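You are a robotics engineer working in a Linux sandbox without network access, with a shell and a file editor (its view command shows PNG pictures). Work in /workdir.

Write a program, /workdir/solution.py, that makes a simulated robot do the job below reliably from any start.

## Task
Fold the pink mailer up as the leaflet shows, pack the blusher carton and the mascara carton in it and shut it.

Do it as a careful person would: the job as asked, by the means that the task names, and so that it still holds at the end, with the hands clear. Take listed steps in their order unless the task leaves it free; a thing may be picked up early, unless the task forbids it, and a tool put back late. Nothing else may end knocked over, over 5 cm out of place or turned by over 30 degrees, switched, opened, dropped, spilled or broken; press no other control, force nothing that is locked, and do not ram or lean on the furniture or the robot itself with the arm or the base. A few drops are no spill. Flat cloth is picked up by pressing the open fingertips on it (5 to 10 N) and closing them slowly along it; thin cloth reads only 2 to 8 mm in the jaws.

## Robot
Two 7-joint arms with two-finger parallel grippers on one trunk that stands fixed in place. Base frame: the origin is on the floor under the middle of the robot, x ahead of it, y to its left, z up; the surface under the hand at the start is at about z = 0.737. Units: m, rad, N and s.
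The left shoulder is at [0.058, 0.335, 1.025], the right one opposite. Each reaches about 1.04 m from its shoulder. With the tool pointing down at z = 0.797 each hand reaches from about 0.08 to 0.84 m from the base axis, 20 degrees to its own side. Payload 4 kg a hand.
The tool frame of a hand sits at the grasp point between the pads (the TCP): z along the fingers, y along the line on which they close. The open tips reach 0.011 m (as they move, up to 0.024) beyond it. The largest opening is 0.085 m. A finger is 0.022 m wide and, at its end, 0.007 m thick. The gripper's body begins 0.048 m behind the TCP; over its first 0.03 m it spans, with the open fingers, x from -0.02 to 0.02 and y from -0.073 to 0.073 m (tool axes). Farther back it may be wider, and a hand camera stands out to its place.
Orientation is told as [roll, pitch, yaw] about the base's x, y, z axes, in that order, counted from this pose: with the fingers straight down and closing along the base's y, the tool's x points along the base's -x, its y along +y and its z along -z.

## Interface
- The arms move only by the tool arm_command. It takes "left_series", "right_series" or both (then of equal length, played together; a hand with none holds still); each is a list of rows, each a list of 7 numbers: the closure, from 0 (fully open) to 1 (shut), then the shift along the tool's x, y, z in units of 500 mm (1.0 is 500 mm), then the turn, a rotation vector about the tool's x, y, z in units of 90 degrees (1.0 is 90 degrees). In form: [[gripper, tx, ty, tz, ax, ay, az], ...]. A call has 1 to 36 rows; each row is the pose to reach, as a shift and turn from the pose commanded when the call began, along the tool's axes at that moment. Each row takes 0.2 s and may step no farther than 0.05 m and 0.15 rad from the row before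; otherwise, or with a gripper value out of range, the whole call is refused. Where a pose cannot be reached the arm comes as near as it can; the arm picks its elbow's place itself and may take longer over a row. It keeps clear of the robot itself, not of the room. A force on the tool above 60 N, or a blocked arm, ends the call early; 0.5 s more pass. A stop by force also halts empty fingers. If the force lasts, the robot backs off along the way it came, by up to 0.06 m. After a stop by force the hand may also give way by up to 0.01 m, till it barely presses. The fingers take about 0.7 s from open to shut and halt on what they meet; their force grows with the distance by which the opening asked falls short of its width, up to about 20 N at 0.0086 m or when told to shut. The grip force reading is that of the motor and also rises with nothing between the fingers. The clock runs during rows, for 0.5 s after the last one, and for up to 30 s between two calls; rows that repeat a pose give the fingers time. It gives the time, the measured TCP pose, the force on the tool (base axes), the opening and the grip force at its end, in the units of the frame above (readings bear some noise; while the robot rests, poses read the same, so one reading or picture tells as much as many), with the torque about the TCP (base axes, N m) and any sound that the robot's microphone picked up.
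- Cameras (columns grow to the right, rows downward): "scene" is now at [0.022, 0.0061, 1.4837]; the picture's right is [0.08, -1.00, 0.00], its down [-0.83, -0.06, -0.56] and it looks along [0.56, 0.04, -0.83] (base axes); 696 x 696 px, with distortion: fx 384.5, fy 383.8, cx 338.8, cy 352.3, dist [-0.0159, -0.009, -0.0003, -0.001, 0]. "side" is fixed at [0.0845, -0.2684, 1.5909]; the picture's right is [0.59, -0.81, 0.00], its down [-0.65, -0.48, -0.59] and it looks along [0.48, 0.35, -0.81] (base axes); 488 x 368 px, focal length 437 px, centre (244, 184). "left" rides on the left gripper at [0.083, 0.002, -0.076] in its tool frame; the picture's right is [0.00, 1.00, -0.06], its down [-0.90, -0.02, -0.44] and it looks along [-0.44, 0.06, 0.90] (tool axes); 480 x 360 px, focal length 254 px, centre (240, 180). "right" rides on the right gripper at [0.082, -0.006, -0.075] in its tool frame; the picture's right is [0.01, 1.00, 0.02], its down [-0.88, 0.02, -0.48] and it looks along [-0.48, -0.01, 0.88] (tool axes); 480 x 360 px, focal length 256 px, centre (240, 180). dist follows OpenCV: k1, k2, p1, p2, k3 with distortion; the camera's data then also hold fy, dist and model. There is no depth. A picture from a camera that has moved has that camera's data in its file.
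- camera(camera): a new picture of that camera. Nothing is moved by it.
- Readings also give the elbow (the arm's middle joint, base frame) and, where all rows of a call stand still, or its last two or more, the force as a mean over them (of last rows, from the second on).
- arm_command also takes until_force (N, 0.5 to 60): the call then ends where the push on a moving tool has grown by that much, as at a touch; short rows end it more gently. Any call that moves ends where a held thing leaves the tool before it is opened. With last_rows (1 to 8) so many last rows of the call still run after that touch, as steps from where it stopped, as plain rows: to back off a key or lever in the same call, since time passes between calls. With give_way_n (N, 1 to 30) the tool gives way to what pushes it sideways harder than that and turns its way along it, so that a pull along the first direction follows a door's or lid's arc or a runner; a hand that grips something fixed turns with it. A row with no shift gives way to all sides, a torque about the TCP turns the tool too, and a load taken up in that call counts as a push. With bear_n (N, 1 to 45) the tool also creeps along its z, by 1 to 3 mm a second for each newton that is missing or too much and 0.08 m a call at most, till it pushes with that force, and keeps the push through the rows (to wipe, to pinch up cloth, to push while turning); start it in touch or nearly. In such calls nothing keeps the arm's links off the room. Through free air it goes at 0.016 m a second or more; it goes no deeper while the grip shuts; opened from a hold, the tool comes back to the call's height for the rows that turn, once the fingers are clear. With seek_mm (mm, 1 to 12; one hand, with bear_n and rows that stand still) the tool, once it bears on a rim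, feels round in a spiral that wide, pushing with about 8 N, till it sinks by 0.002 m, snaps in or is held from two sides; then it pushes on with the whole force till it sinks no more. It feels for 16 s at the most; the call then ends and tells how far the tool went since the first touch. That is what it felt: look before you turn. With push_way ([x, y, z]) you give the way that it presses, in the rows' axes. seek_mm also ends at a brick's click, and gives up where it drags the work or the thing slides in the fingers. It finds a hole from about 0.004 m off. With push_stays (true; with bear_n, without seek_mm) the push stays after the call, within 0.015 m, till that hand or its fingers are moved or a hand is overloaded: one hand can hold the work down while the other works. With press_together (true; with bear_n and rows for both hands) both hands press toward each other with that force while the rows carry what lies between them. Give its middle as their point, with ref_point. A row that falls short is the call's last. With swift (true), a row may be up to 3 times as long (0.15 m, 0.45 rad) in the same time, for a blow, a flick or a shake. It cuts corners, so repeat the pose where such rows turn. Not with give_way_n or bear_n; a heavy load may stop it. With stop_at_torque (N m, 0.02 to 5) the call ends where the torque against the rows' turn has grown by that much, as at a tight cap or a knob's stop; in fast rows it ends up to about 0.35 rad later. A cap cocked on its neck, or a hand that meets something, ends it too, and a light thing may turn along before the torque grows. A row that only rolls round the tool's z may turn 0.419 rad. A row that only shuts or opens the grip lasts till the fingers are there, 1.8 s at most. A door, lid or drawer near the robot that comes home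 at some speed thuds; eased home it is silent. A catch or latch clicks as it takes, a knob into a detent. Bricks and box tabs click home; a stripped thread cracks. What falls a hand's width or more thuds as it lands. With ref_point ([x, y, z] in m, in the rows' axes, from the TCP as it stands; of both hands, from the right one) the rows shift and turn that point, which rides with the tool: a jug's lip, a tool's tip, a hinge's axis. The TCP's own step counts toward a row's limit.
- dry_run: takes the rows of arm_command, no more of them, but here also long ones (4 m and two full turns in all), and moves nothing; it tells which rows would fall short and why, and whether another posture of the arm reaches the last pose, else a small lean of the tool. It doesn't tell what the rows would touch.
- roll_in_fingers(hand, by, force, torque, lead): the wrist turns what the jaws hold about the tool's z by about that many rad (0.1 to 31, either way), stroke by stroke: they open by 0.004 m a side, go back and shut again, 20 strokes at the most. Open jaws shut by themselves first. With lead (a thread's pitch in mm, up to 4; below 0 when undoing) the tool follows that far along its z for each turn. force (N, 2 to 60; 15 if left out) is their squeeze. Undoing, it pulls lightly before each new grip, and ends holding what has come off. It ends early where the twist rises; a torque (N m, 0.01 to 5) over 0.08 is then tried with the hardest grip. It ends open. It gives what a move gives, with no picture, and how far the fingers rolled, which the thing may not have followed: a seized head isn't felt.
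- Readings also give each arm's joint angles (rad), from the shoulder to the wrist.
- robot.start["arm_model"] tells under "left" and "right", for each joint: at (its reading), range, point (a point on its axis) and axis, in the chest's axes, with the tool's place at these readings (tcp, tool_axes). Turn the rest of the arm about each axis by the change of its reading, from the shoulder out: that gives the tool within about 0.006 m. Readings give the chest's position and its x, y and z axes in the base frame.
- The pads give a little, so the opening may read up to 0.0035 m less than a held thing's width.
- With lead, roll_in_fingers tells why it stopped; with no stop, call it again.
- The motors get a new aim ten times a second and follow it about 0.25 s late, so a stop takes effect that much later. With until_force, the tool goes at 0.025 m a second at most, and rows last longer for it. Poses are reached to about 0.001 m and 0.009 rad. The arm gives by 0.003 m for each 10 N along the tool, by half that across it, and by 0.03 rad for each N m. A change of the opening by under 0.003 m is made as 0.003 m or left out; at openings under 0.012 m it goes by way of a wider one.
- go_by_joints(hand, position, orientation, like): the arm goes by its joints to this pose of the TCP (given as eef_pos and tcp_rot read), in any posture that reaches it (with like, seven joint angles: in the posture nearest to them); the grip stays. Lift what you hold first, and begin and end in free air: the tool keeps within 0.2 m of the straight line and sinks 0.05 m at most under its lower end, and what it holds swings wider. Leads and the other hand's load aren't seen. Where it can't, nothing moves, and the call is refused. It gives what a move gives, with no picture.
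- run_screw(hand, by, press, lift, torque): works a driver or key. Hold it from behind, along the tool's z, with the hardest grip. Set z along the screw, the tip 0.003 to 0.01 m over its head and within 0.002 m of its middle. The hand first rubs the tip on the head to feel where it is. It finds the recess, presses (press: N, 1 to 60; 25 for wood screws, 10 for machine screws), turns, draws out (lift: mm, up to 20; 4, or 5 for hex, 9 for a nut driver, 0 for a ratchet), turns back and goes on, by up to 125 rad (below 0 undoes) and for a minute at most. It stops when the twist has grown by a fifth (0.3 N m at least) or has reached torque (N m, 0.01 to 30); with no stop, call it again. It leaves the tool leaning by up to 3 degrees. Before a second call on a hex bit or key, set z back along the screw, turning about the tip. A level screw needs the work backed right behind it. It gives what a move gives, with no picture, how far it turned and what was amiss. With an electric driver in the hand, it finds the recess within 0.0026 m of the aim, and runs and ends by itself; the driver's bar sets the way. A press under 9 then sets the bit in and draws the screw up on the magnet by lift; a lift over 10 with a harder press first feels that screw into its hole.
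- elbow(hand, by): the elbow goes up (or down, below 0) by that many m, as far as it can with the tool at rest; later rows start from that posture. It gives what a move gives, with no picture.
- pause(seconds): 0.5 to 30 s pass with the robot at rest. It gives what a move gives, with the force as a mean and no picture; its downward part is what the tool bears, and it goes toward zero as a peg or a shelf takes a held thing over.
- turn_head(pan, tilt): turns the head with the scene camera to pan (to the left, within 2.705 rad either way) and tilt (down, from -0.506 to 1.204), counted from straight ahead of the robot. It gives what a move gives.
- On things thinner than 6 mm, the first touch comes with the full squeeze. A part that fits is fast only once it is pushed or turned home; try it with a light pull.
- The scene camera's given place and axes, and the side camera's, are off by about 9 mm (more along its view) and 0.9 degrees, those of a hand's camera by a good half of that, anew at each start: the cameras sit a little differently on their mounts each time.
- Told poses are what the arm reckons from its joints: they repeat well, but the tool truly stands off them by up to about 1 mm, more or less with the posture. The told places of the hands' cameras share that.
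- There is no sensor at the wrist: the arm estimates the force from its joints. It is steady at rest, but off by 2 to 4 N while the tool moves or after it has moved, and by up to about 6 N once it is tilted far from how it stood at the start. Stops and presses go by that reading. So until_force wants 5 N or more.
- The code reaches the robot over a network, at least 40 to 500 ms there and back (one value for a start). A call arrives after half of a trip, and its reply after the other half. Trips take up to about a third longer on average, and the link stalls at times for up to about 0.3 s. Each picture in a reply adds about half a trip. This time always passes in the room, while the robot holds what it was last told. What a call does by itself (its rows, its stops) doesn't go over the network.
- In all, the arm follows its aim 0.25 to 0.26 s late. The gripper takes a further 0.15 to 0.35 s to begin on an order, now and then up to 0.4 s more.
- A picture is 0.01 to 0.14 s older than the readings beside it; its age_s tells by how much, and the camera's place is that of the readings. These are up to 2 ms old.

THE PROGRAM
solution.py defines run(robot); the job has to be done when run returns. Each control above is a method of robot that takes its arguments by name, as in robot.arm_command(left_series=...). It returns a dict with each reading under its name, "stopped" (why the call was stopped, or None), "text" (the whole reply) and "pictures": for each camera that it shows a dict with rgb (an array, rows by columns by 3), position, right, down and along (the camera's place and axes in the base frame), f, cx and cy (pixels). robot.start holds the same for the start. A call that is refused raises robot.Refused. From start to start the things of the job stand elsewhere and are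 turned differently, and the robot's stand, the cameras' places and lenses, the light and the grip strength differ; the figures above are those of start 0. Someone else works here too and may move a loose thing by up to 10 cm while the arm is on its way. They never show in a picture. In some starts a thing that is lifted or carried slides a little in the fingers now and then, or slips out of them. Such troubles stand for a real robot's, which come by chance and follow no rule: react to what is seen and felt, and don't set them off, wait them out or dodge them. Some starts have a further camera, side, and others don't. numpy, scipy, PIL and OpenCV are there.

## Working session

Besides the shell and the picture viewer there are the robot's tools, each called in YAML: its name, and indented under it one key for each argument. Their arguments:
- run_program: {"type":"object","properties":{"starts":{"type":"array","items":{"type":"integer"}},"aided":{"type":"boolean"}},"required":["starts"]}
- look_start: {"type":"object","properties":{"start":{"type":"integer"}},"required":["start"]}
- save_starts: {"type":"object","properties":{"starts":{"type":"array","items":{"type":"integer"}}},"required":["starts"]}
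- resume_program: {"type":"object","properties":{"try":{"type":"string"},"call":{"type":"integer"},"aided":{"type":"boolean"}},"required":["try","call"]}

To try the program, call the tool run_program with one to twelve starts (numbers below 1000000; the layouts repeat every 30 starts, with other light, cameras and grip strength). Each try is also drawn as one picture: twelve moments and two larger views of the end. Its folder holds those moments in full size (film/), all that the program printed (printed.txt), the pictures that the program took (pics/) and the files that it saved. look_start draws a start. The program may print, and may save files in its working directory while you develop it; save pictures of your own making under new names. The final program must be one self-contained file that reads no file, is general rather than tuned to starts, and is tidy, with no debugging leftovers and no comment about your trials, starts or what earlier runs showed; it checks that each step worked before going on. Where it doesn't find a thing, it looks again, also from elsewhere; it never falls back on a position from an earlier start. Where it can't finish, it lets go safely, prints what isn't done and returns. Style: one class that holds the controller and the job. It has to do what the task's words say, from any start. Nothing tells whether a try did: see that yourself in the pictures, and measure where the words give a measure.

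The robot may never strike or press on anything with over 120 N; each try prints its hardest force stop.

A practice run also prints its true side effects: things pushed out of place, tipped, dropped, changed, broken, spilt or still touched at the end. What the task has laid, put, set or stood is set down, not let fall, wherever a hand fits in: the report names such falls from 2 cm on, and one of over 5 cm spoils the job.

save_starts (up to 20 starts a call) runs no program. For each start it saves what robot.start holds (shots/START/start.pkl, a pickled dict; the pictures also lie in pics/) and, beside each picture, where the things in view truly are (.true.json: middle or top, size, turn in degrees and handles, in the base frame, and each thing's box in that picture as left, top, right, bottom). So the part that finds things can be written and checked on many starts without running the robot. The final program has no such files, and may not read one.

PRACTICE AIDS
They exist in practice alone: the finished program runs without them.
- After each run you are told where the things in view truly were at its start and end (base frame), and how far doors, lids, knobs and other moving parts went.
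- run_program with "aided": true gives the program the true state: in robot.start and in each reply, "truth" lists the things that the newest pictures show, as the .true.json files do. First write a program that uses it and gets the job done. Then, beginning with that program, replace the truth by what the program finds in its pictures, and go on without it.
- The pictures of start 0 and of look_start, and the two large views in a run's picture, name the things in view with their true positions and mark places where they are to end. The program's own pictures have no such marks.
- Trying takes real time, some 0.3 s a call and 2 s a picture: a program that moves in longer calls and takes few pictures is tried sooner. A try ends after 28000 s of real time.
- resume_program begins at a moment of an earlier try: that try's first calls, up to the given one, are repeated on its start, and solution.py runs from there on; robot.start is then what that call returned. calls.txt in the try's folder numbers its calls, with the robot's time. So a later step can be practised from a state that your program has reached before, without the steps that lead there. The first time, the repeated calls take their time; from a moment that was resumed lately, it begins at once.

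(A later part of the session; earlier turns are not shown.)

View /workdir/v/a.png

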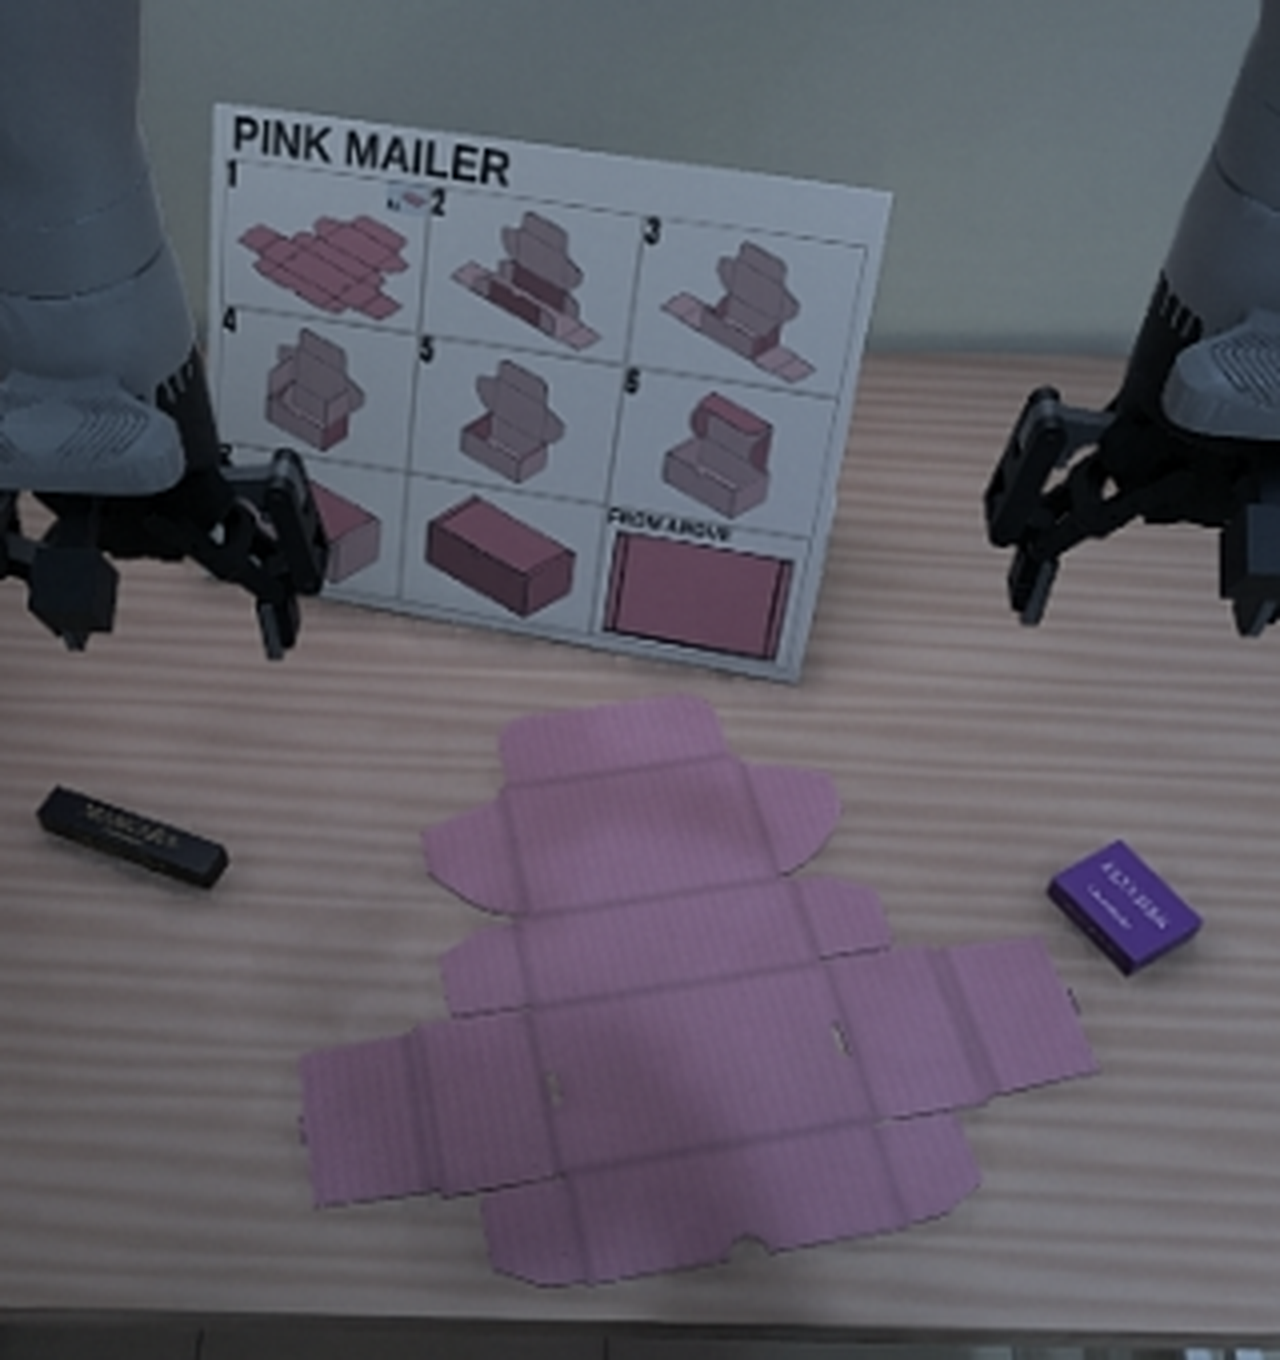

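View /workdir/v/b.png

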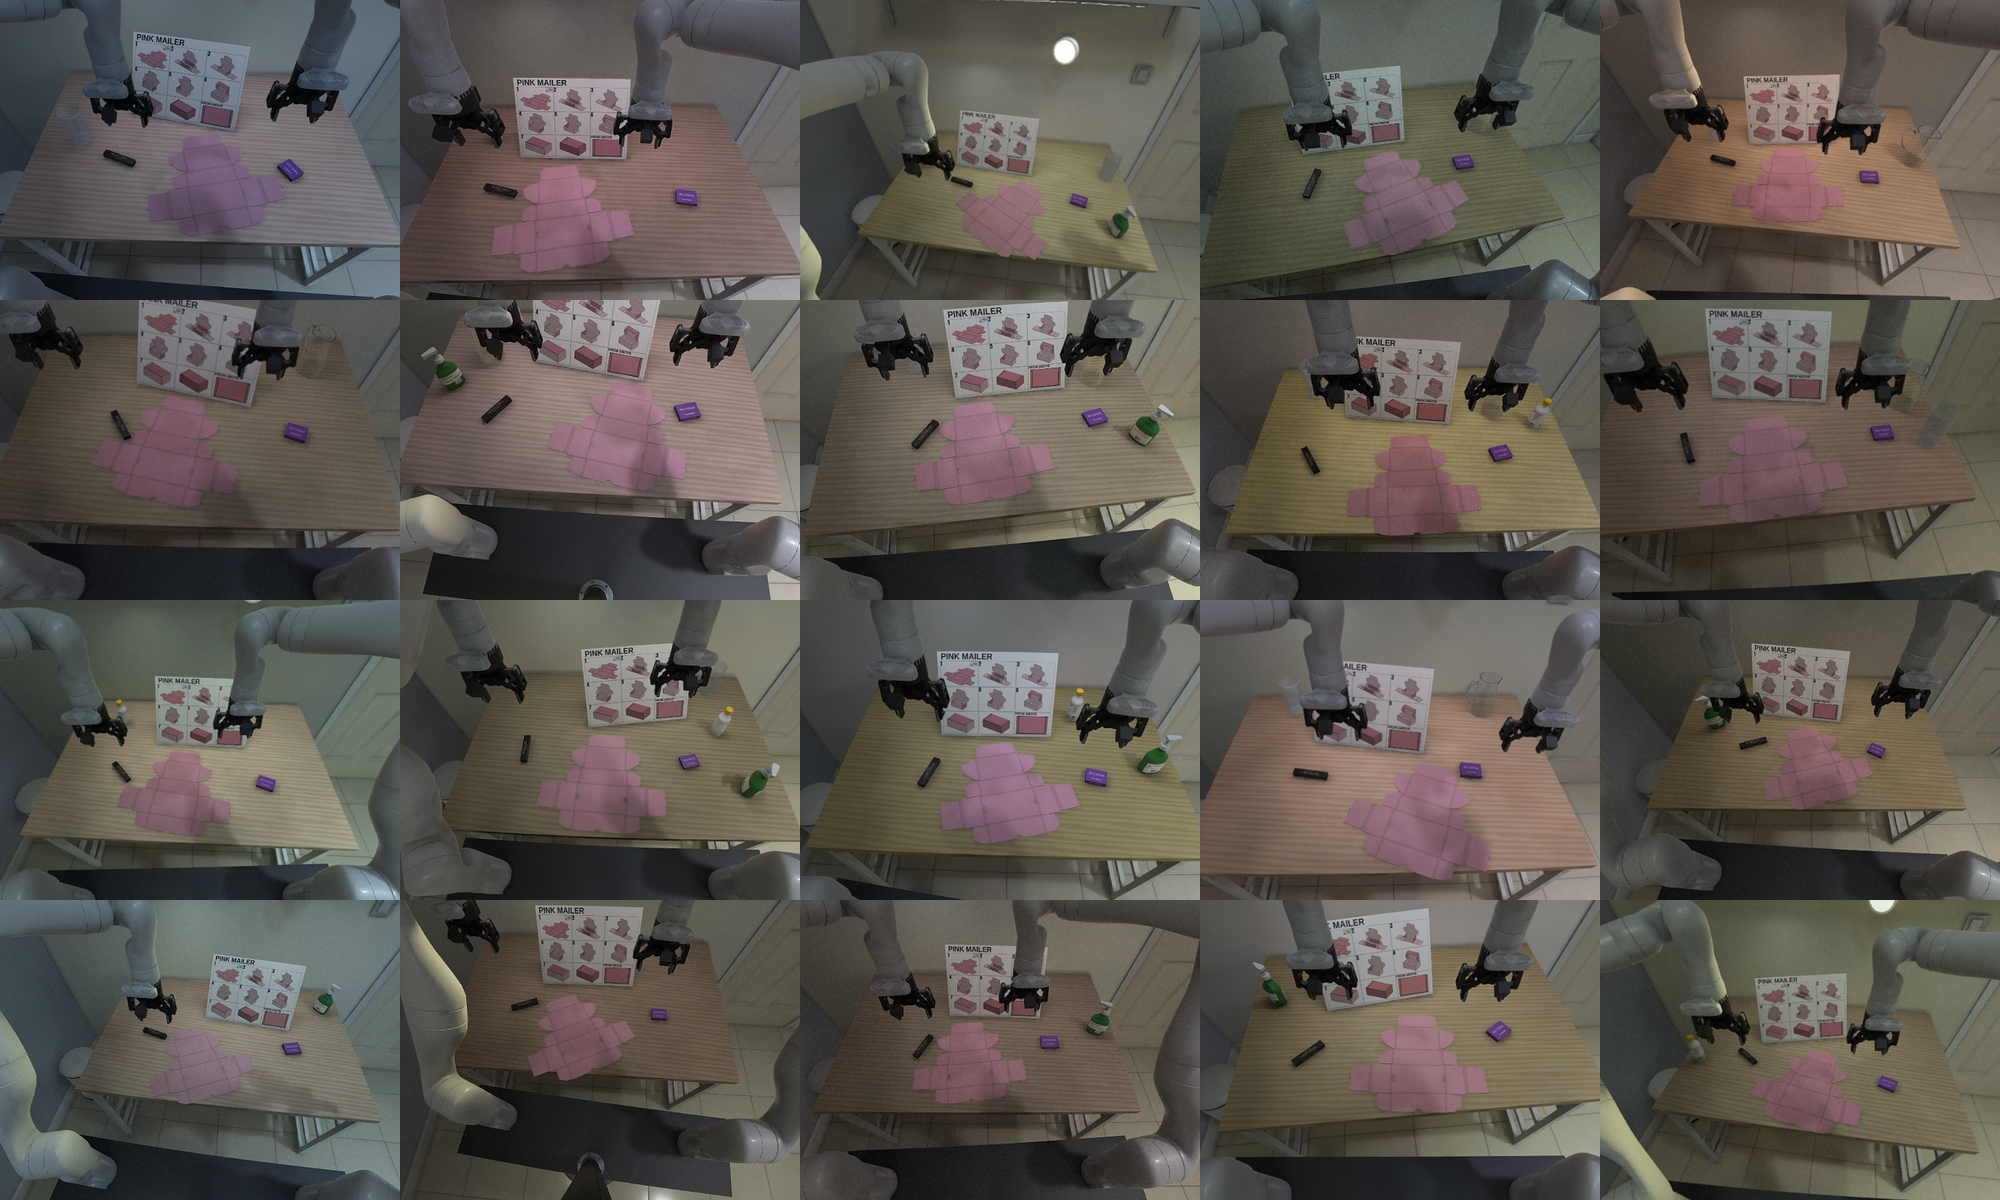

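```bash
cd /workdir; python3 -c "
import importlib
for m in 'numpy scipy cv2 PIL matplotlib numba skimage'.split():
    try: print(m, importlib.import_module(m).__version__)
    except Exception as e: print(m,'no')
"; which gcc g++ cc clang
mkdir -p dev; cat > dev/base.py <<'E'
import numpy as np, pickle, json
from scipy.spatial.transform import Rotation as Rot, Slerp
R0 = np.diag([-1.0, 1.0, -1.0])
HANDS = ('left', 'right')
def rz(d): return Rot.from_euler('z', d, degrees=True).as_matrix()
def ry(d): return Rot.from_euler('y', d, degrees=True).as_matrix()
def rx(d): return Rot.from_euler('x', d, degrees=True).as_matrix()
def V(*a): return np.array(a, float)
np.set_printoptions(precision=4, suppress=True, linewidth=200)

class Base:
    def __init__(self, robot):
        self.robot = robot
        self.r = robot.start
        self.truth = {}
        self.cmd = {}
        self.grip = {}
        self.take(robot.start)
        for h in HANDS:
            self.cmd[h] = self.pose(h)
            self.grip[h] = float(np.clip(1 - self.r[h + '_gripper_width'] / 0.085, 0, 1))
    def take(self, r):
        if 'left_eef_pos' in r: self.r = r
        for t in r.get('truth') or []:
            self.truth[t['name']] = t
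        return r
    def pose(self, h):
        return V(*self.r[h + '_eef_pos']), Rot.from_euler('xyz', self.r[h + '_tcp_rot']).as_matrix() @ R0
    def go(self, step=0.04, turn=0.13, **goals):
        n = 1
        for h, (p, R, g) in goals.items():
            p0, R0_ = self.cmd[h]
            n = max(n, int(np.ceil(np.linalg.norm(p - p0) / step)), int(np.ceil(Rot.from_matrix(R0_.T @ R).magnitude() / turn)))
        a = {}
        for h, (p, R, g) in goals.items():
            p0, R0_ = self.cmd[h]
            d = R0_.T @ (p - p0) / 0.5; w = Rot.from_matrix(R0_.T @ R).as_rotvec() / (np.pi / 2)
            a[h + '_series'] = [[g] + list(map(float, np.r_[d, w] * (i + 1) / n)) for i in range(n)]
            self.cmd[h] = (p, R)
        return self.take(self.robot.arm_command(**a))
E
cat > dev/e1.py <<'E'
def run(robot):
    b = Base(robot)
    print([m for m in dir(robot) if not m.startswith('_')])
    print(robot.start.keys())
    print(robot.start['truth'])
    m = b.truth['pink mailer']; c = V(*m['centre']); yaw = m['yaw'] + 90
    M = rz(yaw)
    r = b.go(left=(V(0.45,0.4,1.05), R0, 0), right=(V(0.68,0.02,0.87), ry(-45)@R0, 0))
    print(r['text']); print(r.keys(), r['pictures'].keys())
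    r = b.take(robot.camera(camera='right')); print(r['text']); print(r.keys())
    for p in [(0.14,0,0.27),(0.05,0,0.12),(0.2,0,0.12),(0.06,-0.13,0.07),(0.2,-0.08,0.07),(0.06,0.1,0.07)]:
        r = b.go(right=(c+M@V(*p), M@ry(28)@R0, 0))
        r = b.take(robot.camera(camera='right'))
        print([t['name'] for t in r['truth']])
    r = b.take(robot.camera(camera='scene'))
    for t in b.truth.values(): print(t)
E
cat dev/base.py dev/e1.py > solution.py
```

```text
numpy 2.3.5
scipy 1.16.1
cv2 4.12.0
PIL 12.3.0
matplotlib no
numba no
skimage nowhich: no gcc in (/usr/local/sbin:/usr/local/bin:/usr/sbin:/usr/bin:/sbin:/bin)
which: no g++ in (/usr/local/sbin:/usr/local/bin:/usr/sbin:/usr/bin:/sbin:/bin)
which: no cc in (/usr/local/sbin:/usr/local/bin:/usr/sbin:/usr/bin:/sbin:/bin)
which: no clang in (/usr/local/sbin:/usr/local/bin:/usr/sbin:/usr/bin:/sbin:/bin)
```

run_program:
  starts: [0]
  aided: true

```text
start 0: the program ran to its end; ended at 21 s after 15 calls; force stops 0; side effects: mailer lid is still touched; picture: runs/002_start0/film.png
truly, at the start (base frame, m): pink mailer middle [0.434, -0.045, 0.738], turned -75.0 degrees; blusher carton middle [0.553, -0.295, 0.746], turned -145.0 degrees; pink mailer inside top [0.437, -0.044, 0.74], turned -75.0 degrees; mascara carton middle [0.562, 0.304, 0.746], turned -109.0 degrees; pink mailer left back ear middle [0.485, 0.079, 0.738], turned to 0.0 degrees (shut 90.0, open 0.0); pink mailer left lid wing middle [0.567, 0.093, 0.738], turned to 0.0 degrees (shut 90.0, open 0.0); pink mailer left inner wall middle [0.386, 0.137, 0.738], turned to -0.0 degrees (shut 90.0, open 0.0); pink mailer left wall top middle [0.394, 0.104, 0.738], turned to -0.0 degrees (shut 90.0, open 0.0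); pink mailer right inner wall middle [0.481, -0.228, 0.738], turned to -0.0 degrees (shut 90.0, open 0.0); pink mailer right wall top middle [0.473, -0.195, 0.738], turned to -0.0 degrees (shut 90.0, open 0.0); pink mailer right outer wall middle [0.464, -0.162, 0.738], turned to -0.0 degrees (shut 90.0, open 0.0); pink mailer left outer wall middle [0.403, 0.071, 0.738], turned to -0.0 degrees (shut 90.0, open 0.0); pink mailer right back ear middle [0.54, -0.129, 0.738], turned to 0.0 degrees (shut 90.0, open 0.0); pink mailer right front ear middle [0.382, -0.17, 0.738], turned to -0.0 degrees (shut 90.0, open 0.0); pink mailer right lid wing middle [0.618, -0.101, 0.738], turned to 0.0 degrees (shut 90.0, open 0.0); ribbed beaker middle [0.644, 0.463, 0.812], turned -70.0 degrees
truly, at the end (base frame, m): pink mailer middle [0.413, -0.032, 0.738], turned -71.0 degrees; blusher carton middle [0.553, -0.295, 0.746], turned -145.0 degrees; pink mailer inside top [0.417, -0.031, 0.74], turned -71.0 degrees; mascara carton middle [0.562, 0.304, 0.746], turned -109.0 degrees; pink mailer left back ear middle [0.455, 0.096, 0.738], turned to 0.0 degrees (shut 90.0, open 0.0); pink mailer left lid wing middle [0.536, 0.115, 0.738], turned to 0.1 degrees (shut 90.0, open 0.0); pink mailer back wall middle [0.491, -0.006, 0.738], turned to -0.0 degrees (shut 90.0, open 0.0); pink mailer lid middle [0.568, 0.021, 0.738], turned to 0.0 degrees (shut 90.0, open 0.0); pink mailer left outer wall middle [0.374, 0.081, 0.738], turned to 0.0 degrees (shut 90.0, open 0.0); pink mailer tuck flap middle [0.642, 0.046, 0.738], turned to 0.1 degrees (shut 90.0, open 0.0); pink mailer left wall top middle [0.363, 0.114, 0.738], turned to 0.0 degrees (shut 90.0, open 0.0); pink mailer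 left inner wall middle [0.352, 0.146, 0.738], turned to 0.0 degrees (shut 90.0, open 0.0); pink mailer right lid wing middle [0.601, -0.074, 0.738], turned to 0.0 degrees (shut 90.0, open 0.0); pink mailer right back ear middle [0.525, -0.108, 0.738], turned to 0.0 degrees (shut 90.0, open 0.0); pink mailer left front ear middle [0.301, 0.043, 0.738], turned to 0.0 degrees (shut 90.0, open 0.0); pink mailer front wall middle [0.335, -0.059, 0.738], turned to 0.0 degrees (shut 90.0, open 0.0)
truly, parts that move: pink mailer left back ear turns from 90 (shut) to 0 (open) degrees: 0 at the start, 0 to 0 on the way, 0 at the end; pink mailer left lid wing turns from 90 (shut) to 0 (open) degrees: 0 at the start, 0 to 0.1 on the way, 0.1 at the end; pink mailer left inner wall turns from 90 (shut) to 0 (open) degrees: -0 at the start, -0 to -0 on the way, 0 at the end; pink mailer left wall top turns from 90 (shut) to 0 (open) degrees: -0 at the start, -0 to -0 on the way, 0 at the end; pink mailer right inner wall turns from 90 (shut) to 0 (open) degrees: -0 at the start, -0 to -0 on the way, 0 at the end; pink mailer right wall top turns from 90 (shut) to 0 (open) degrees: -0 at the start, -0 to -0 on the way, 0 at the end; pink mailer right outer wall turns from 90 (shut) to 0 (open) degrees: -0 at the start, -0 to -0 on the way, 0 at the end; pink mailer left outer wall turns from 90 (shut) to 0 (open) degrees: -0 at the start, -0 to -0 on the way, 0 at the end
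', 'centre': [0.473, -0.199, 0.738], 'moves': 'turns', 'axis': [-0.97, -0.25, 0.0], 'pivot': [0.472, -0.195, 0.738], 'now': 0.0, 'shut_open': [90.0, 0.0]}
{'name': 'pink mailer right outer wall', 'centre': [0.464, -0.165, 0.738], 'moves': 'turns', 'axis': [-0.97, -0.25, 0.0], 'pivot': [0.456, -0.134, 0.738], 'now': 0.0, 'shut_open': [90.0, 0.0]}
{'name': 'pink mailer left outer wall', 'centre': [0.374, 0.081, 0.738], 'moves': 'turns', 'axis': [0.95, 0.32, 0.0], 'pivot': [0.384, 0.051, 0.738], 'now': 0.0, 'shut_open': [90.0, 0.0]}
{'name': 'pink mailer right back ear', 'centre': [0.525, -0.108, 0.738], 'handles': [[0.527, -0.125, 0.738]], 'moves': 'turns', 'axis': [-0.95, -0.32, 0.0], 'pivot': [0.519, -0.086, 0.738], 'now': 0.0, 'shut_open': [90.0, 0.0]}
{'name': 'pink mailer right front ear', 'centre': [0.378, -0.173, 0.738], 'handles': [[0.386, -0.188, 0.738]], 'moves': 'turns', 'axis': [-0.97, -0.24, 0.0], 'pivot': [0.37, -0.151, 0.738], 'now': 0.0, 'shut_open': [90.0, 0.0]}
{'name': 'pink mailer right lid wing', 'centre': [0.601, -0.074, 0.738], 'handles': [[0.617, -0.093, 0.738]], 'moves': 'turns', 'axis': [-0.95, -0.32, 0.0], 'pivot': [0.592, -0.053, 0.738], 'now': 0.0, 'shut_open': [90.0, 0.0]}
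{'name': 'ribbed beaker', 'centre': [0.644, 0.463, 0.812], 'size': [0.077, 0.075, 0.15], 'yaw': -70.0, 'tilt': 0, 'foot_top_z': [0.737, 0.887]}
{'name': 'pink mailer tuck flap', 'centre': [0.642, 0.046, 0.738], 'handles': [[0.661, 0.052, 0.738]], 'moves': 'turns', 'axis': [0.32, -0.95, 0.0], 'pivot': [0.615, 0.037, 0.738], 'now': 0.1, 'shut_open': [90.0, 0.0]}
{'name': 'pink mailer lid', 'centre': [0.568, 0.021, 0.738], 'moves': 'turns', 'axis': [0.32, -0.95, 0.0], 'pivot': [0.521, 0.005, 0.738], 'now': 0.0, 'shut_open': [90.0, 0.0]}
{'name': 'mailer leaflet', 'centre': [0.853, 0.085, 0.869], 'size': [0.42, 0.193, 0.265], 'yaw': -100.0, 'tilt': 0, 'foot_top_z': [0.737, 1.002]}
{'name': 'pink mailer back wall', 'centre': [0.491, -0.006, 0.738], 'moves': 'turns', 'axis': [0.32, -0.95, 0.0], 'pivot': [0.461, -0.016, 0.738], 'now': -0.0, 'shut_open': [90.0, 0.0]}
{'name': 'pink mailer front wall', 'centre': [0.335, -0.059, 0.738], 'moves': 'turns', 'axis': [-0.32, 0.95, 0.0], 'pivot': [0.364, -0.049, 0.738], 'now': 0.0, 'shut_open': [90.0, 0.0]}
{'name': 'pink mailer left front ear', 'centre': [0.301, 0.043, 0.738], 'handles': [[0.299, 0.06, 0.738]], 'moves': 'turns', 'axis': [0.95, 0.32, 0.0], 'pivot': [0.306, 0.021, 0.738], 'now': 0.0, 'shut_open': [90.0, 0.0]}
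```

View /workdir/runs/002_start0/film.png

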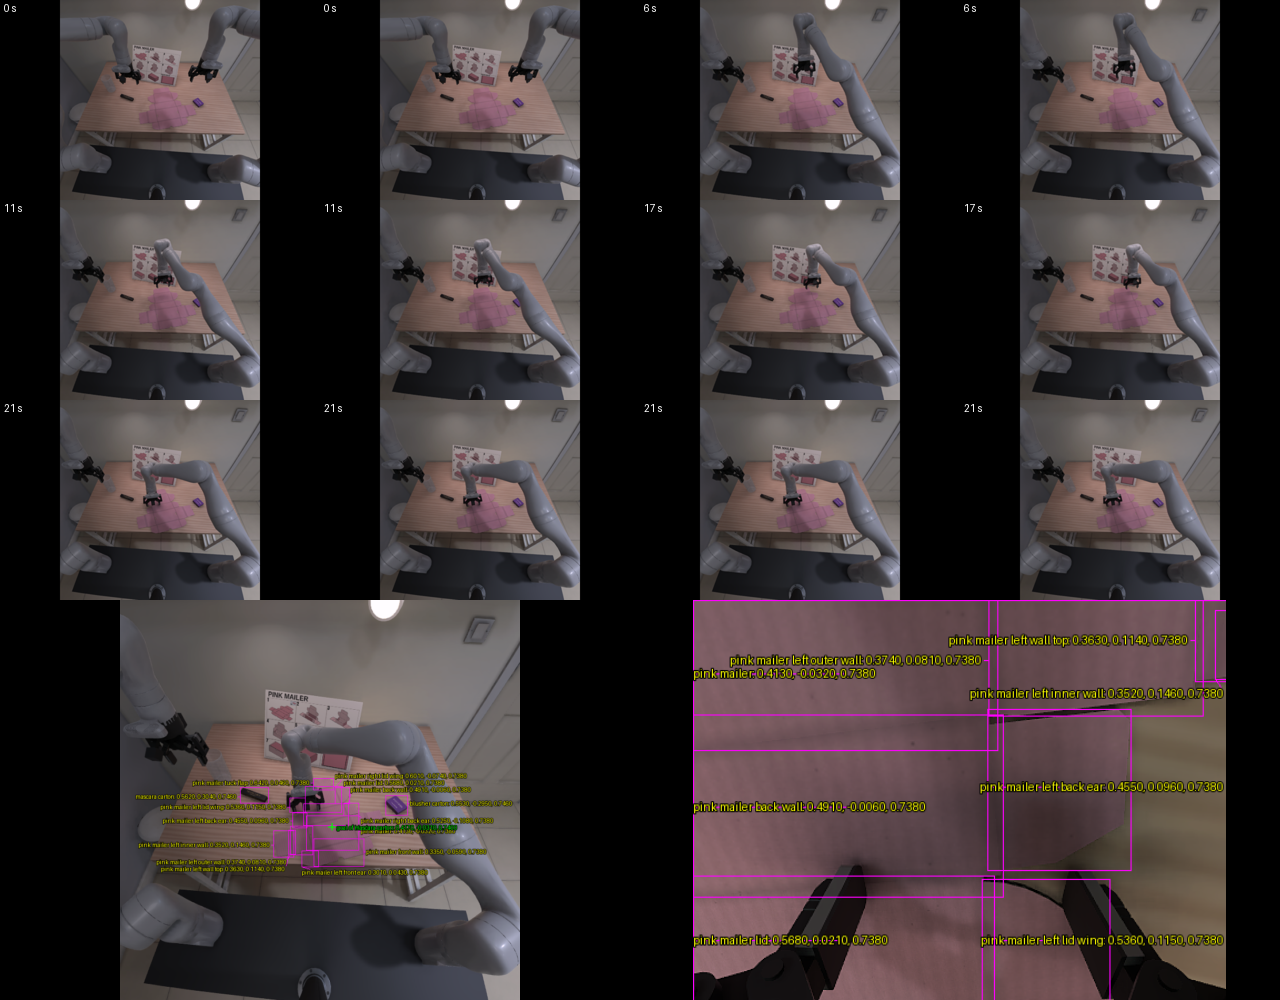

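```bash
cd /workdir/runs/002_start0; ls -R . | head -120; cat calls.txt | cut -c1-300; cut -c1-1500 printed.txt
```

```text
.:
calls.txt
film
film.png
pics
printed.txt
solution.py

./film:
00_0s.png
01_0s.png
02_6s.png
03_6s.png
04_11s.png
05_11s.png
06_17s.png
07_17s.png
08_21s.png
09_21s.png
10_21s.png
11_21s.png

./pics:
000_left.json
000_left.png
000_right.json
000_right.png
000_scene.json
000_scene.png
000_side.json
000_side.png
002_right.json
002_right.png
005_right.json
005_right.png
007_right.json
007_right.png
010_right.json
010_right.png
012_right.json
012_right.png
015_right.json
015_right.png
017_right.json
017_right.png
018_scene.json
018_scene.png
1 2.5 s arm_command
2 2.9 s camera
3 6.1 s arm_command
4 6.4 s camera
5 8.7 s arm_command
6 9.1 s camera
7 11.4 s arm_command
8 11.8 s camera
9 14.7 s arm_command
10 15.1 s camera
11 17.2 s arm_command
12 17.6 s camera
13 19.9 s arm_command
14 20.3 s camera
15 20.9 s camera
['Refused', 'start']
dict_keys(['stopped', 'text', 't', 'left_eef_pos', 'left_tcp_rot', 'left_force', 'left_torque', 'left_gripper_width', 'left_gripper_force', 'left_joint angles', 'left_elbow', 'right_eef_pos', 'right_tcp_rot', 'right_force', 'right_torque', 'right_gripper_width', 'right_gripper_force', 'right_joint angles', 'right_elbow', 'chest position', 'chest axes', 'head pan, tilt', 'truth', 'pictures', 'arm_model'])
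[{'name': 'pink mailer', 'centre': [0.434, -0.045, 0.738], 'size': [0.176, 0.103, 0.003], 'yaw': -75.0, 'tilt': 0, 'foot_top_z': [0.737, 0.74]}, {'name': 'blusher carton', 'centre': [0.553, -0.295, 0.746], 'size': [0.071, 0.055, 0.018], 'yaw': -145.0, 'tilt': 0, 'foot_top_z': [0.737, 0.754]}, {'name': 'pink mailer inside', 'top': [0.437, -0.044, 0.74], 'size': [0.132, 0.076], 'yaw': -75.0}, {'name': 'mascara carton', 'centre': [0.562, 0.304, 0.746], 'size': [0.12, 0.024, 0.018], 'yaw': -109.0, 'tilt': 0, 'foot_top_z': [0.737, 0.755]}, {'name': 'pink mailer left back ear', 'centre': [0.485, 0.079, 0.738], 'handles': [[0.477, 0.095, 0.738]], 'moves': 'turns', 'axis': [0.97, 0.25, 0.0], 'pivot': [0.493, 0.058, 0.738], 'now': 0.0, 'shut_open': [90.0, 0.0]}, {'name': 'pink mailer left lid wing', 'centre': [0.567, 0.093, 0.738], 'handles': [[0.571, 0.117, 0.738]], 'moves': 'turns', 'axis': [0.97, 0.25, 0.0], 'pivot': [0.572, 0.07, 0.738], 'now': 0.0, 'shut_open': [90.0, 0.0]}, {'name': 'pink mailer left inner wall', 'centre': [0.386, 0.137, 0.738], 'handles': [[0.38, 0.16, 0.738]], 'moves': 'turns', 'axis': [0.97, 0.25, 0.0], 'pivot': [0.394, 0.107, 0.738], 'now': -0.0, 'shut_open': [90.0, 0.0]}, {'name': 'pink mailer left wall top', 'centre': [0.394, 0.104, 0.738], 'moves': 'turns', 'axis': [0.97, 0.25, 0.0], 'pivot': [0.395, 0.101, 0.738], 'now': -0.0, 'shut_open': [90.0, 0.0]}, {'name': 'pink mailer right inner wall', 'centre': [0.481, -0.228, 0.738], 'handles': [[0.487, -0.251,
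t: 2.5
left_eef_pos: [0.4501, 0.3996, 1.0507]
left_tcp_rot: [-0.002, -0.002, -0.002]
left_force: [-1.9, -0.1, -0.6]
left_torque: [-0.14, -0.21, -0.05]
left_gripper_width: 0.0851
left_gripper_force: 0.0
left_joint angles: [-0.979, 0.442, -1.187, 1.569, 0.412, 1.408, 2.902]
left_elbow: [0.1492, 0.4801, 1.4078]
right_eef_pos: [0.6803, 0.0193, 0.8702]
right_tcp_rot: [-0.007, -0.782, 0.0]
right_force: [-1.8, 0.5, -0.7]
right_torque: [-0.19, -0.33, -0.1]
right_gripper_width: 0.0851
right_gripper_force: 0.1
right_joint angles: [0.555, 0.853, -0.281, 1.51, 1.463, 0.672, 1.286]
right_elbow: [0.3309, -0.1689, 1.3031]
left joints allow a turn about the tool's z of: [0.873, -6.283]
right joints allow a turn about the tool's z of: [6.283, -1.745]
chest position: [-0.0001, 0.0002, 1.025]
chest axes: [[1.0, 0.0001, 0.0], [-0.0001, 1.0, 0.0], [0.0, 0.0, 1.0]]
head pan, tilt: [0.077, 0.976]
dict_keys(['stopped', 'text', 't', 'left_eef_pos', 'left_tcp_rot', 'left_force', 'left_torque', 'left_gripper_width', 'left_gripper_force', 'left_joint angles', 'left_elbow', 'right_eef_pos', 'right_tcp_rot', 'right_force', 'right_torque', 'right_gripper_width', 'right_gripper_force', 'right_joint angles', 'right_elbow', "left joints allow a turn about the tool's z of", "right joints allow a turn about the tool's z of", 'chest position', 'chest axes', 'head pan, tilt', 'truth', 'pictures']) dict_keys([])
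taken
dict_keys(['stopped', 'text', 'taken', 'truth', 'pictures'])
['pink mailer', 'blusher carton', 'pink mailer inside', 'mascara carton', 'pink mailer lid', 'pink mailer tuck flap', 'pink mailer back wall', 'pink mailer left lid wing', 'pink mailer right lid wing', 'pink mailer left back ear', 'pink mailer right back ear', 'mailer leaflet', 'pink mailer left outer wall', 'pink mailer right outer wall', 'ribbed beaker', 'pink mailer left wall top']
['pink mailer', 'blusher carton', 'pink mailer inside', 'mascara carton', 'pink mailer back wall', 'pink mailer lid', 'pink mailer right lid wing', 'pink mailer left lid wing', 'pink mailer right back ear', 'pink mailer left back ear', 'pink mailer tuck flap', 'pink mailer right outer wall', 'pink mailer left outer wall', 'pink mailer right wall top', 'pink mailer left wall top', 'pink mailer front wall']
['pink mailer', 'blusher carton', 'pink mailer inside', 'mascara carton', 'pink mailer tuck flap', 'pink mailer lid', 'pink mailer right lid wing', 'pink mailer left lid wing', 'pink mailer back wall', 'pink mailer right back ear', 'pink mailer left back ear', 'mailer leaflet', 'pink mailer right outer wall', 'pink mailer left outer wall', 'pink mailer right wall top', 'pink mailer left wall top']
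['pink mailer', 'blusher carton', 'pink mailer inside', 'mascara carton', 'pink mailer right back ear', 'pink mailer right lid wing', 'pink mailer right outer wall', 'pink mailer right wall top', 'pink mailer right inner wall', 'pink mailer back wall', 'pink mailer lid', 'pink mailer right front ear', 'pink mailer tuck flap', 'pink mailer front wall', 'pink mailer left back ear', 'pink mailer left lid wing']
['pink mailer', 'blusher carton', 'pink mailer inside', 'mascara carton', 'pink mailer right lid wing', 'pink mailer tuck flap', 'pink mailer lid', 'pink mailer right back ear', 'pink mailer back wall', 'pink mailer left lid wing', 'pink mailer right outer wall', 'pink mailer right wall top', 'pink mailer left back ear', 'mailer leaflet', 'pink mailer right inner wall', 'pink mailer left outer wall']
['pink mailer', 'blusher carton', 'pink mailer inside', 'mascara carton', 'pink mailer left back ear', 'pink mailer left lid wing', 'pink mailer back wall', 'pink mailer lid', 'pink mailer left outer wall', 'pink mailer tuck flap', 'pink mailer left wall top', 'pink mailer left inner wall', 'pink mailer right lid wing', 'pink mailer right back ear', 'pink mailer left front ear', 'pink mailer front wall']
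{'name': 'pink mailer', 'centre': [0.413, -0.032, 0.738], 'size': [0.176, 0.103, 0.003], 'yaw': -71.0, 'tilt': 0, 'foot_top_z': [0.737, 0.74]}
{'name': 'blusher carton', 'centre': [0.553, -0.295, 0.746], 'size': [0.071, 0.055, 0.018], 'yaw': -145.0, 'tilt': 0, 'foot_top_z': [0.737, 0.754]}
{'name': 'pink mailer inside', 'top': [0.417, -0.031, 0.74], 'size': [0.132, 0.076], 'yaw': -71.0}
{'name': 'mascara carton', 'centre': [0.562, 0.304, 0.746], 'size': [0.12, 0.024, 0.018], 'yaw': -109.0, 'tilt': 0, 'foot_top_z': [0.737, 0.755]}
{'name': 'pink mailer left back ear', 'centre': [0.455, 0.096, 0.738], 'handles': [[0.446, 0.11, 0.738]], 'moves': 'turns', 'axis': [0.95, 0.32, 0.0], 'pivot': [0.465, 0.075, 0.738], 'now': 0.0, 'shut_open': [90.0, 0.0]}
{'name': 'pink mailer left lid wing', 'centre': [0.536, 0.115, 0.738], 'handles': [[0.538, 0.14, 0.738]], 'moves': 'turns', 'axis': [0.95, 0.32, 0.0], 'pivot': [0.542, 0.093, 0.738], 'now': 0.1, 'shut_open': [90.0, 0.0]}
{'name': 'pink mailer left inner wall', 'centre': [0.352, 0.146, 0.738], 'handles': [[0.344, 0.168, 0.738]], 'moves': 'turns', 'axis': [0.95, 0.32, 0.0], 'pivot': [0.362, 0.117, 0.738], 'now': 0.0, 'shut_open': [90.0, 0.0]}
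{'name': 'pink mailer left wall top', 'centre': [0.363, 0.114, 0.738], 'moves': 'turns', 'axis': [0.95, 0.32, 0.0], 'pivot': [0.364, 0.111, 0.738], 'now': 0.0, 'shut_open': [90.0, 0.0]}
{'name': 'pink mailer right inner wall', 'centre': [0.481, -0.232, 0.738], 'handles': [[0.487, -0.254, 0.738]], 'moves': 'turns', 'axis': [-0.97, -0.25, 0.0], 'pivot': [0.474, -0.202, 0.738], 'now': 0.0, 'shut_open': [90.0, 0.0]}
{'name': 'pink mailer right wall top', 'centre': [0.473, -0.199, 0.738], 'moves': 'turns', 'axis': [-0.97, -0.25, 0.0], 'pivot': [0.472, -0.195, 0.738], 'now': 0.0, 'shut_open': [90.0, 0.0]}
{'name': 'pink mailer right outer wall', 'centre': [0.464, -0.165, 0.738], 'moves': 'turns', 'axis': [-0.97, -0.25, 0.0], 'pivot': [0.456, -0.134, 0.738], 'now': 0.0, 'shut_open': [90.0, 0.0]}
{'name': 'pink mailer left outer wall', 'centre': [0.374, 0.081, 0.738], 'moves': 'turns', 'axis': [0.95, 0.32, 0.0], 'pivot': [0.384, 0.051, 0.738], 'now': 0.0, 'shut_open': [90.0, 0.0]}
{'name': 'pink mailer right back ear', 'centre': [0.525, -0.108, 0.738], 'handles': [[0.527, -0.125, 0.738]], 'moves': 'turns', 'axis': [-0.95, -0.32, 0.0], 'pivot': [0.519, -0.086, 0.738], 'now': 0.0, 'shut_open': [90.0, 0.0]}
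{'name': 'pink mailer right front ear', 'centre': [0.378, -0.173, 0.738], 'handles': [[0.386, -0.188, 0.738]], 'moves': 'turns', 'axis': [-0.97, -0.24, 0.0], 'pivot': [0.37, -0.151, 0.738], 'now': 0.0, 'shut_open': [90.0, 0.0]}
{'name': 'pink mailer right lid wing', 'centre': [0.601, -0.074, 0.738], 'handles': [[0.617, -0.093, 0.738]], 'moves': 'turns', 'axis': [-0.95, -0.32, 0.0], 'pivot': [0.592, -0.053, 0.738], 'now': 0.0, 'shut_open': [90.0, 0.0]}
{'name': 'ribbed beaker', 'centre': [0.644, 0.463, 0.812], 'size': [0.077, 0.075, 0.15], 'yaw': -70.0, 'tilt': 0, 'foot_top_z': [0.737, 0.887]}
{'name': 'pink mailer tuck flap', 'centre': [0.642, 0.046, 0.738], 'handles': [[0.661, 0.052, 0.738]], 'moves': 'turns', 'axis': [0.32, -0.95, 0.0], 'pivot': [0.615, 0.037, 0.738], 'now': 0.1, 'shut_open': [90.0, 0.0]}
{'name': 'pink mailer lid', 'centre': [0.568, 0.021, 0.738], 'moves': 'turns', 'axis': [0.32, -0.95, 0.0], 'pivot': [0.521, 0.005, 0.738], 'now': 0.0, 'shut_open': [90.0, 0.0]}
{'name': 'mailer leaflet', 'centre': [0.853, 0.085, 0.869], 'size': [0.42, 0.193, 0.265], 'yaw': -100.0, 'tilt': 0, 'foot_top_z': [0.737, 1.002]}
{'name': 'pink mailer back wall', 'centre': [0.491, -0.006, 0.738], 'moves': 'turns', 'axis': [0.32, -0.95, 0.0], 'pivot': [0.461, -0.016, 0.738], 'now': -0.0, 'shut_open': [90.0, 0.0]}
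{'name': 'pink mailer front wall', 'centre': [0.335, -0.059, 0.738], 'moves': 'turns', 'axis': [-0.32, 0.95, 0.0], 'pivot': [0.364, -0.049, 0.738], 'now': 0.0, 'shut_open': [90.0, 0.0]}
{'name': 'pink mailer left front ear', 'centre': [0.301, 0.043, 0.738], 'handles': [[0.299, 0.06, 0.738]], 'moves': 'turns', 'axis': [0.95, 0.32, 0.0], 'pivot': [0.306, 0.021, 0.738], 'now': 0.0, 'shut_open': [90.0, 0.0]}
```

```bash
cd /workdir; cat > dev/mont.py <<'E'
import sys,glob
from PIL import Image, ImageDraw
# usage: mont.py out cols scale files...
out,cols,scale=sys.argv[1],int(sys.argv[2]),float(sys.argv[3]); fs=sys.argv[4:]
ims=[]
for f in fs:
    crop=None
    if '@' in f:
        f,c=f.split('@'); crop=tuple(map(int,c.split(',')))
    im=Image.open(f).convert('RGB')
    if crop: im=im.crop(crop)
    im=im.point(lambda v:int(255*(v/255)**0.7))
    im=im.resize((int(im.width*scale),int(im.height*scale)),Image.LANCZOS)
    ImageDraw.Draw(im).text((3,3),f.split('/')[-1],fill=(255,255,0))
    ims.append(im)
w=max(i.width for i in ims);h=max(i.height for i in ims)
W=Image.new('RGB',(w*cols,h*((len(ims)+cols-1)//cols)))
for i,im in enumerate(ims): W.paste(im,(i%cols*w,i//cols*h))
W.save(out)
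E
python3 dev/mont.py v/a.png 2 1.8 runs/002_start0/pics/0{05,07,10,12,15,17}_right.png; python3 -c "
from PIL import Image
Image.open('runs/002_start0/pics/002_right.png').rotate(180).resize((1440,1080),Image.LANCZOS).save('v/b.png')"; for i in 05 07 10 12 15 17; do cat runs/002_start0/pics/0${i}_right.json; echo; done
```

```text
{"position": [0.5299, -0.0188, 1.0674], "right": [-0.2153, 0.9756, -0.042], "down": [0.9309, 0.2181, 0.2932], "along": [0.2952, 0.0241, -0.9552], "f": 255.6, "cx": 240.0, "cy": 180.0, "age_s": 0.044}
{"position": [0.4885, -0.033, 0.8971], "right": [-0.2147, 0.9757, -0.0429], "down": [0.9313, 0.2178, 0.2922], "along": [0.2945, 0.0228, -0.9554], "f": 255.6, "cx": 240.0, "cy": 180.0, "age_s": 0.047}
{"position": [0.5729, -0.0152, 0.923], "right": [-0.2153, 0.9756, -0.0426], "down": [0.9307, 0.2182, 0.2935], "along": [0.2956, 0.0235, -0.955], "f": 255.6, "cx": 240.0, "cy": 180.0, "age_s": 0.02}
{"position": [0.4842, -0.1678, 0.8419], "right": [-0.2128, 0.9766, -0.0326], "down": [0.9294, 0.2125, 0.3016], "along": [0.3015, 0.0338, -0.9529], "f": 255.6, "cx": 240.0, "cy": 180.0, "age_s": 0.026}
{"position": [0.6043, -0.0912, 0.8779], "right": [-0.2159, 0.9755, -0.0435], "down": [0.9309, 0.219, 0.2925], "along": [0.2947, 0.0226, -0.9553], "f": 255.6, "cx": 240.0, "cy": 180.0, "age_s": 0.045}
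{"position": [0.4385, 0.0568, 0.8394], "right": [-0.2118, 0.976, -0.0503], "down": [0.9265, 0.2168, 0.3073], "along": [0.3109, 0.0185, -0.9503], "f": 255.6, "cx": 240.0, "cy": 180.0, "age_s": 0.048}
```

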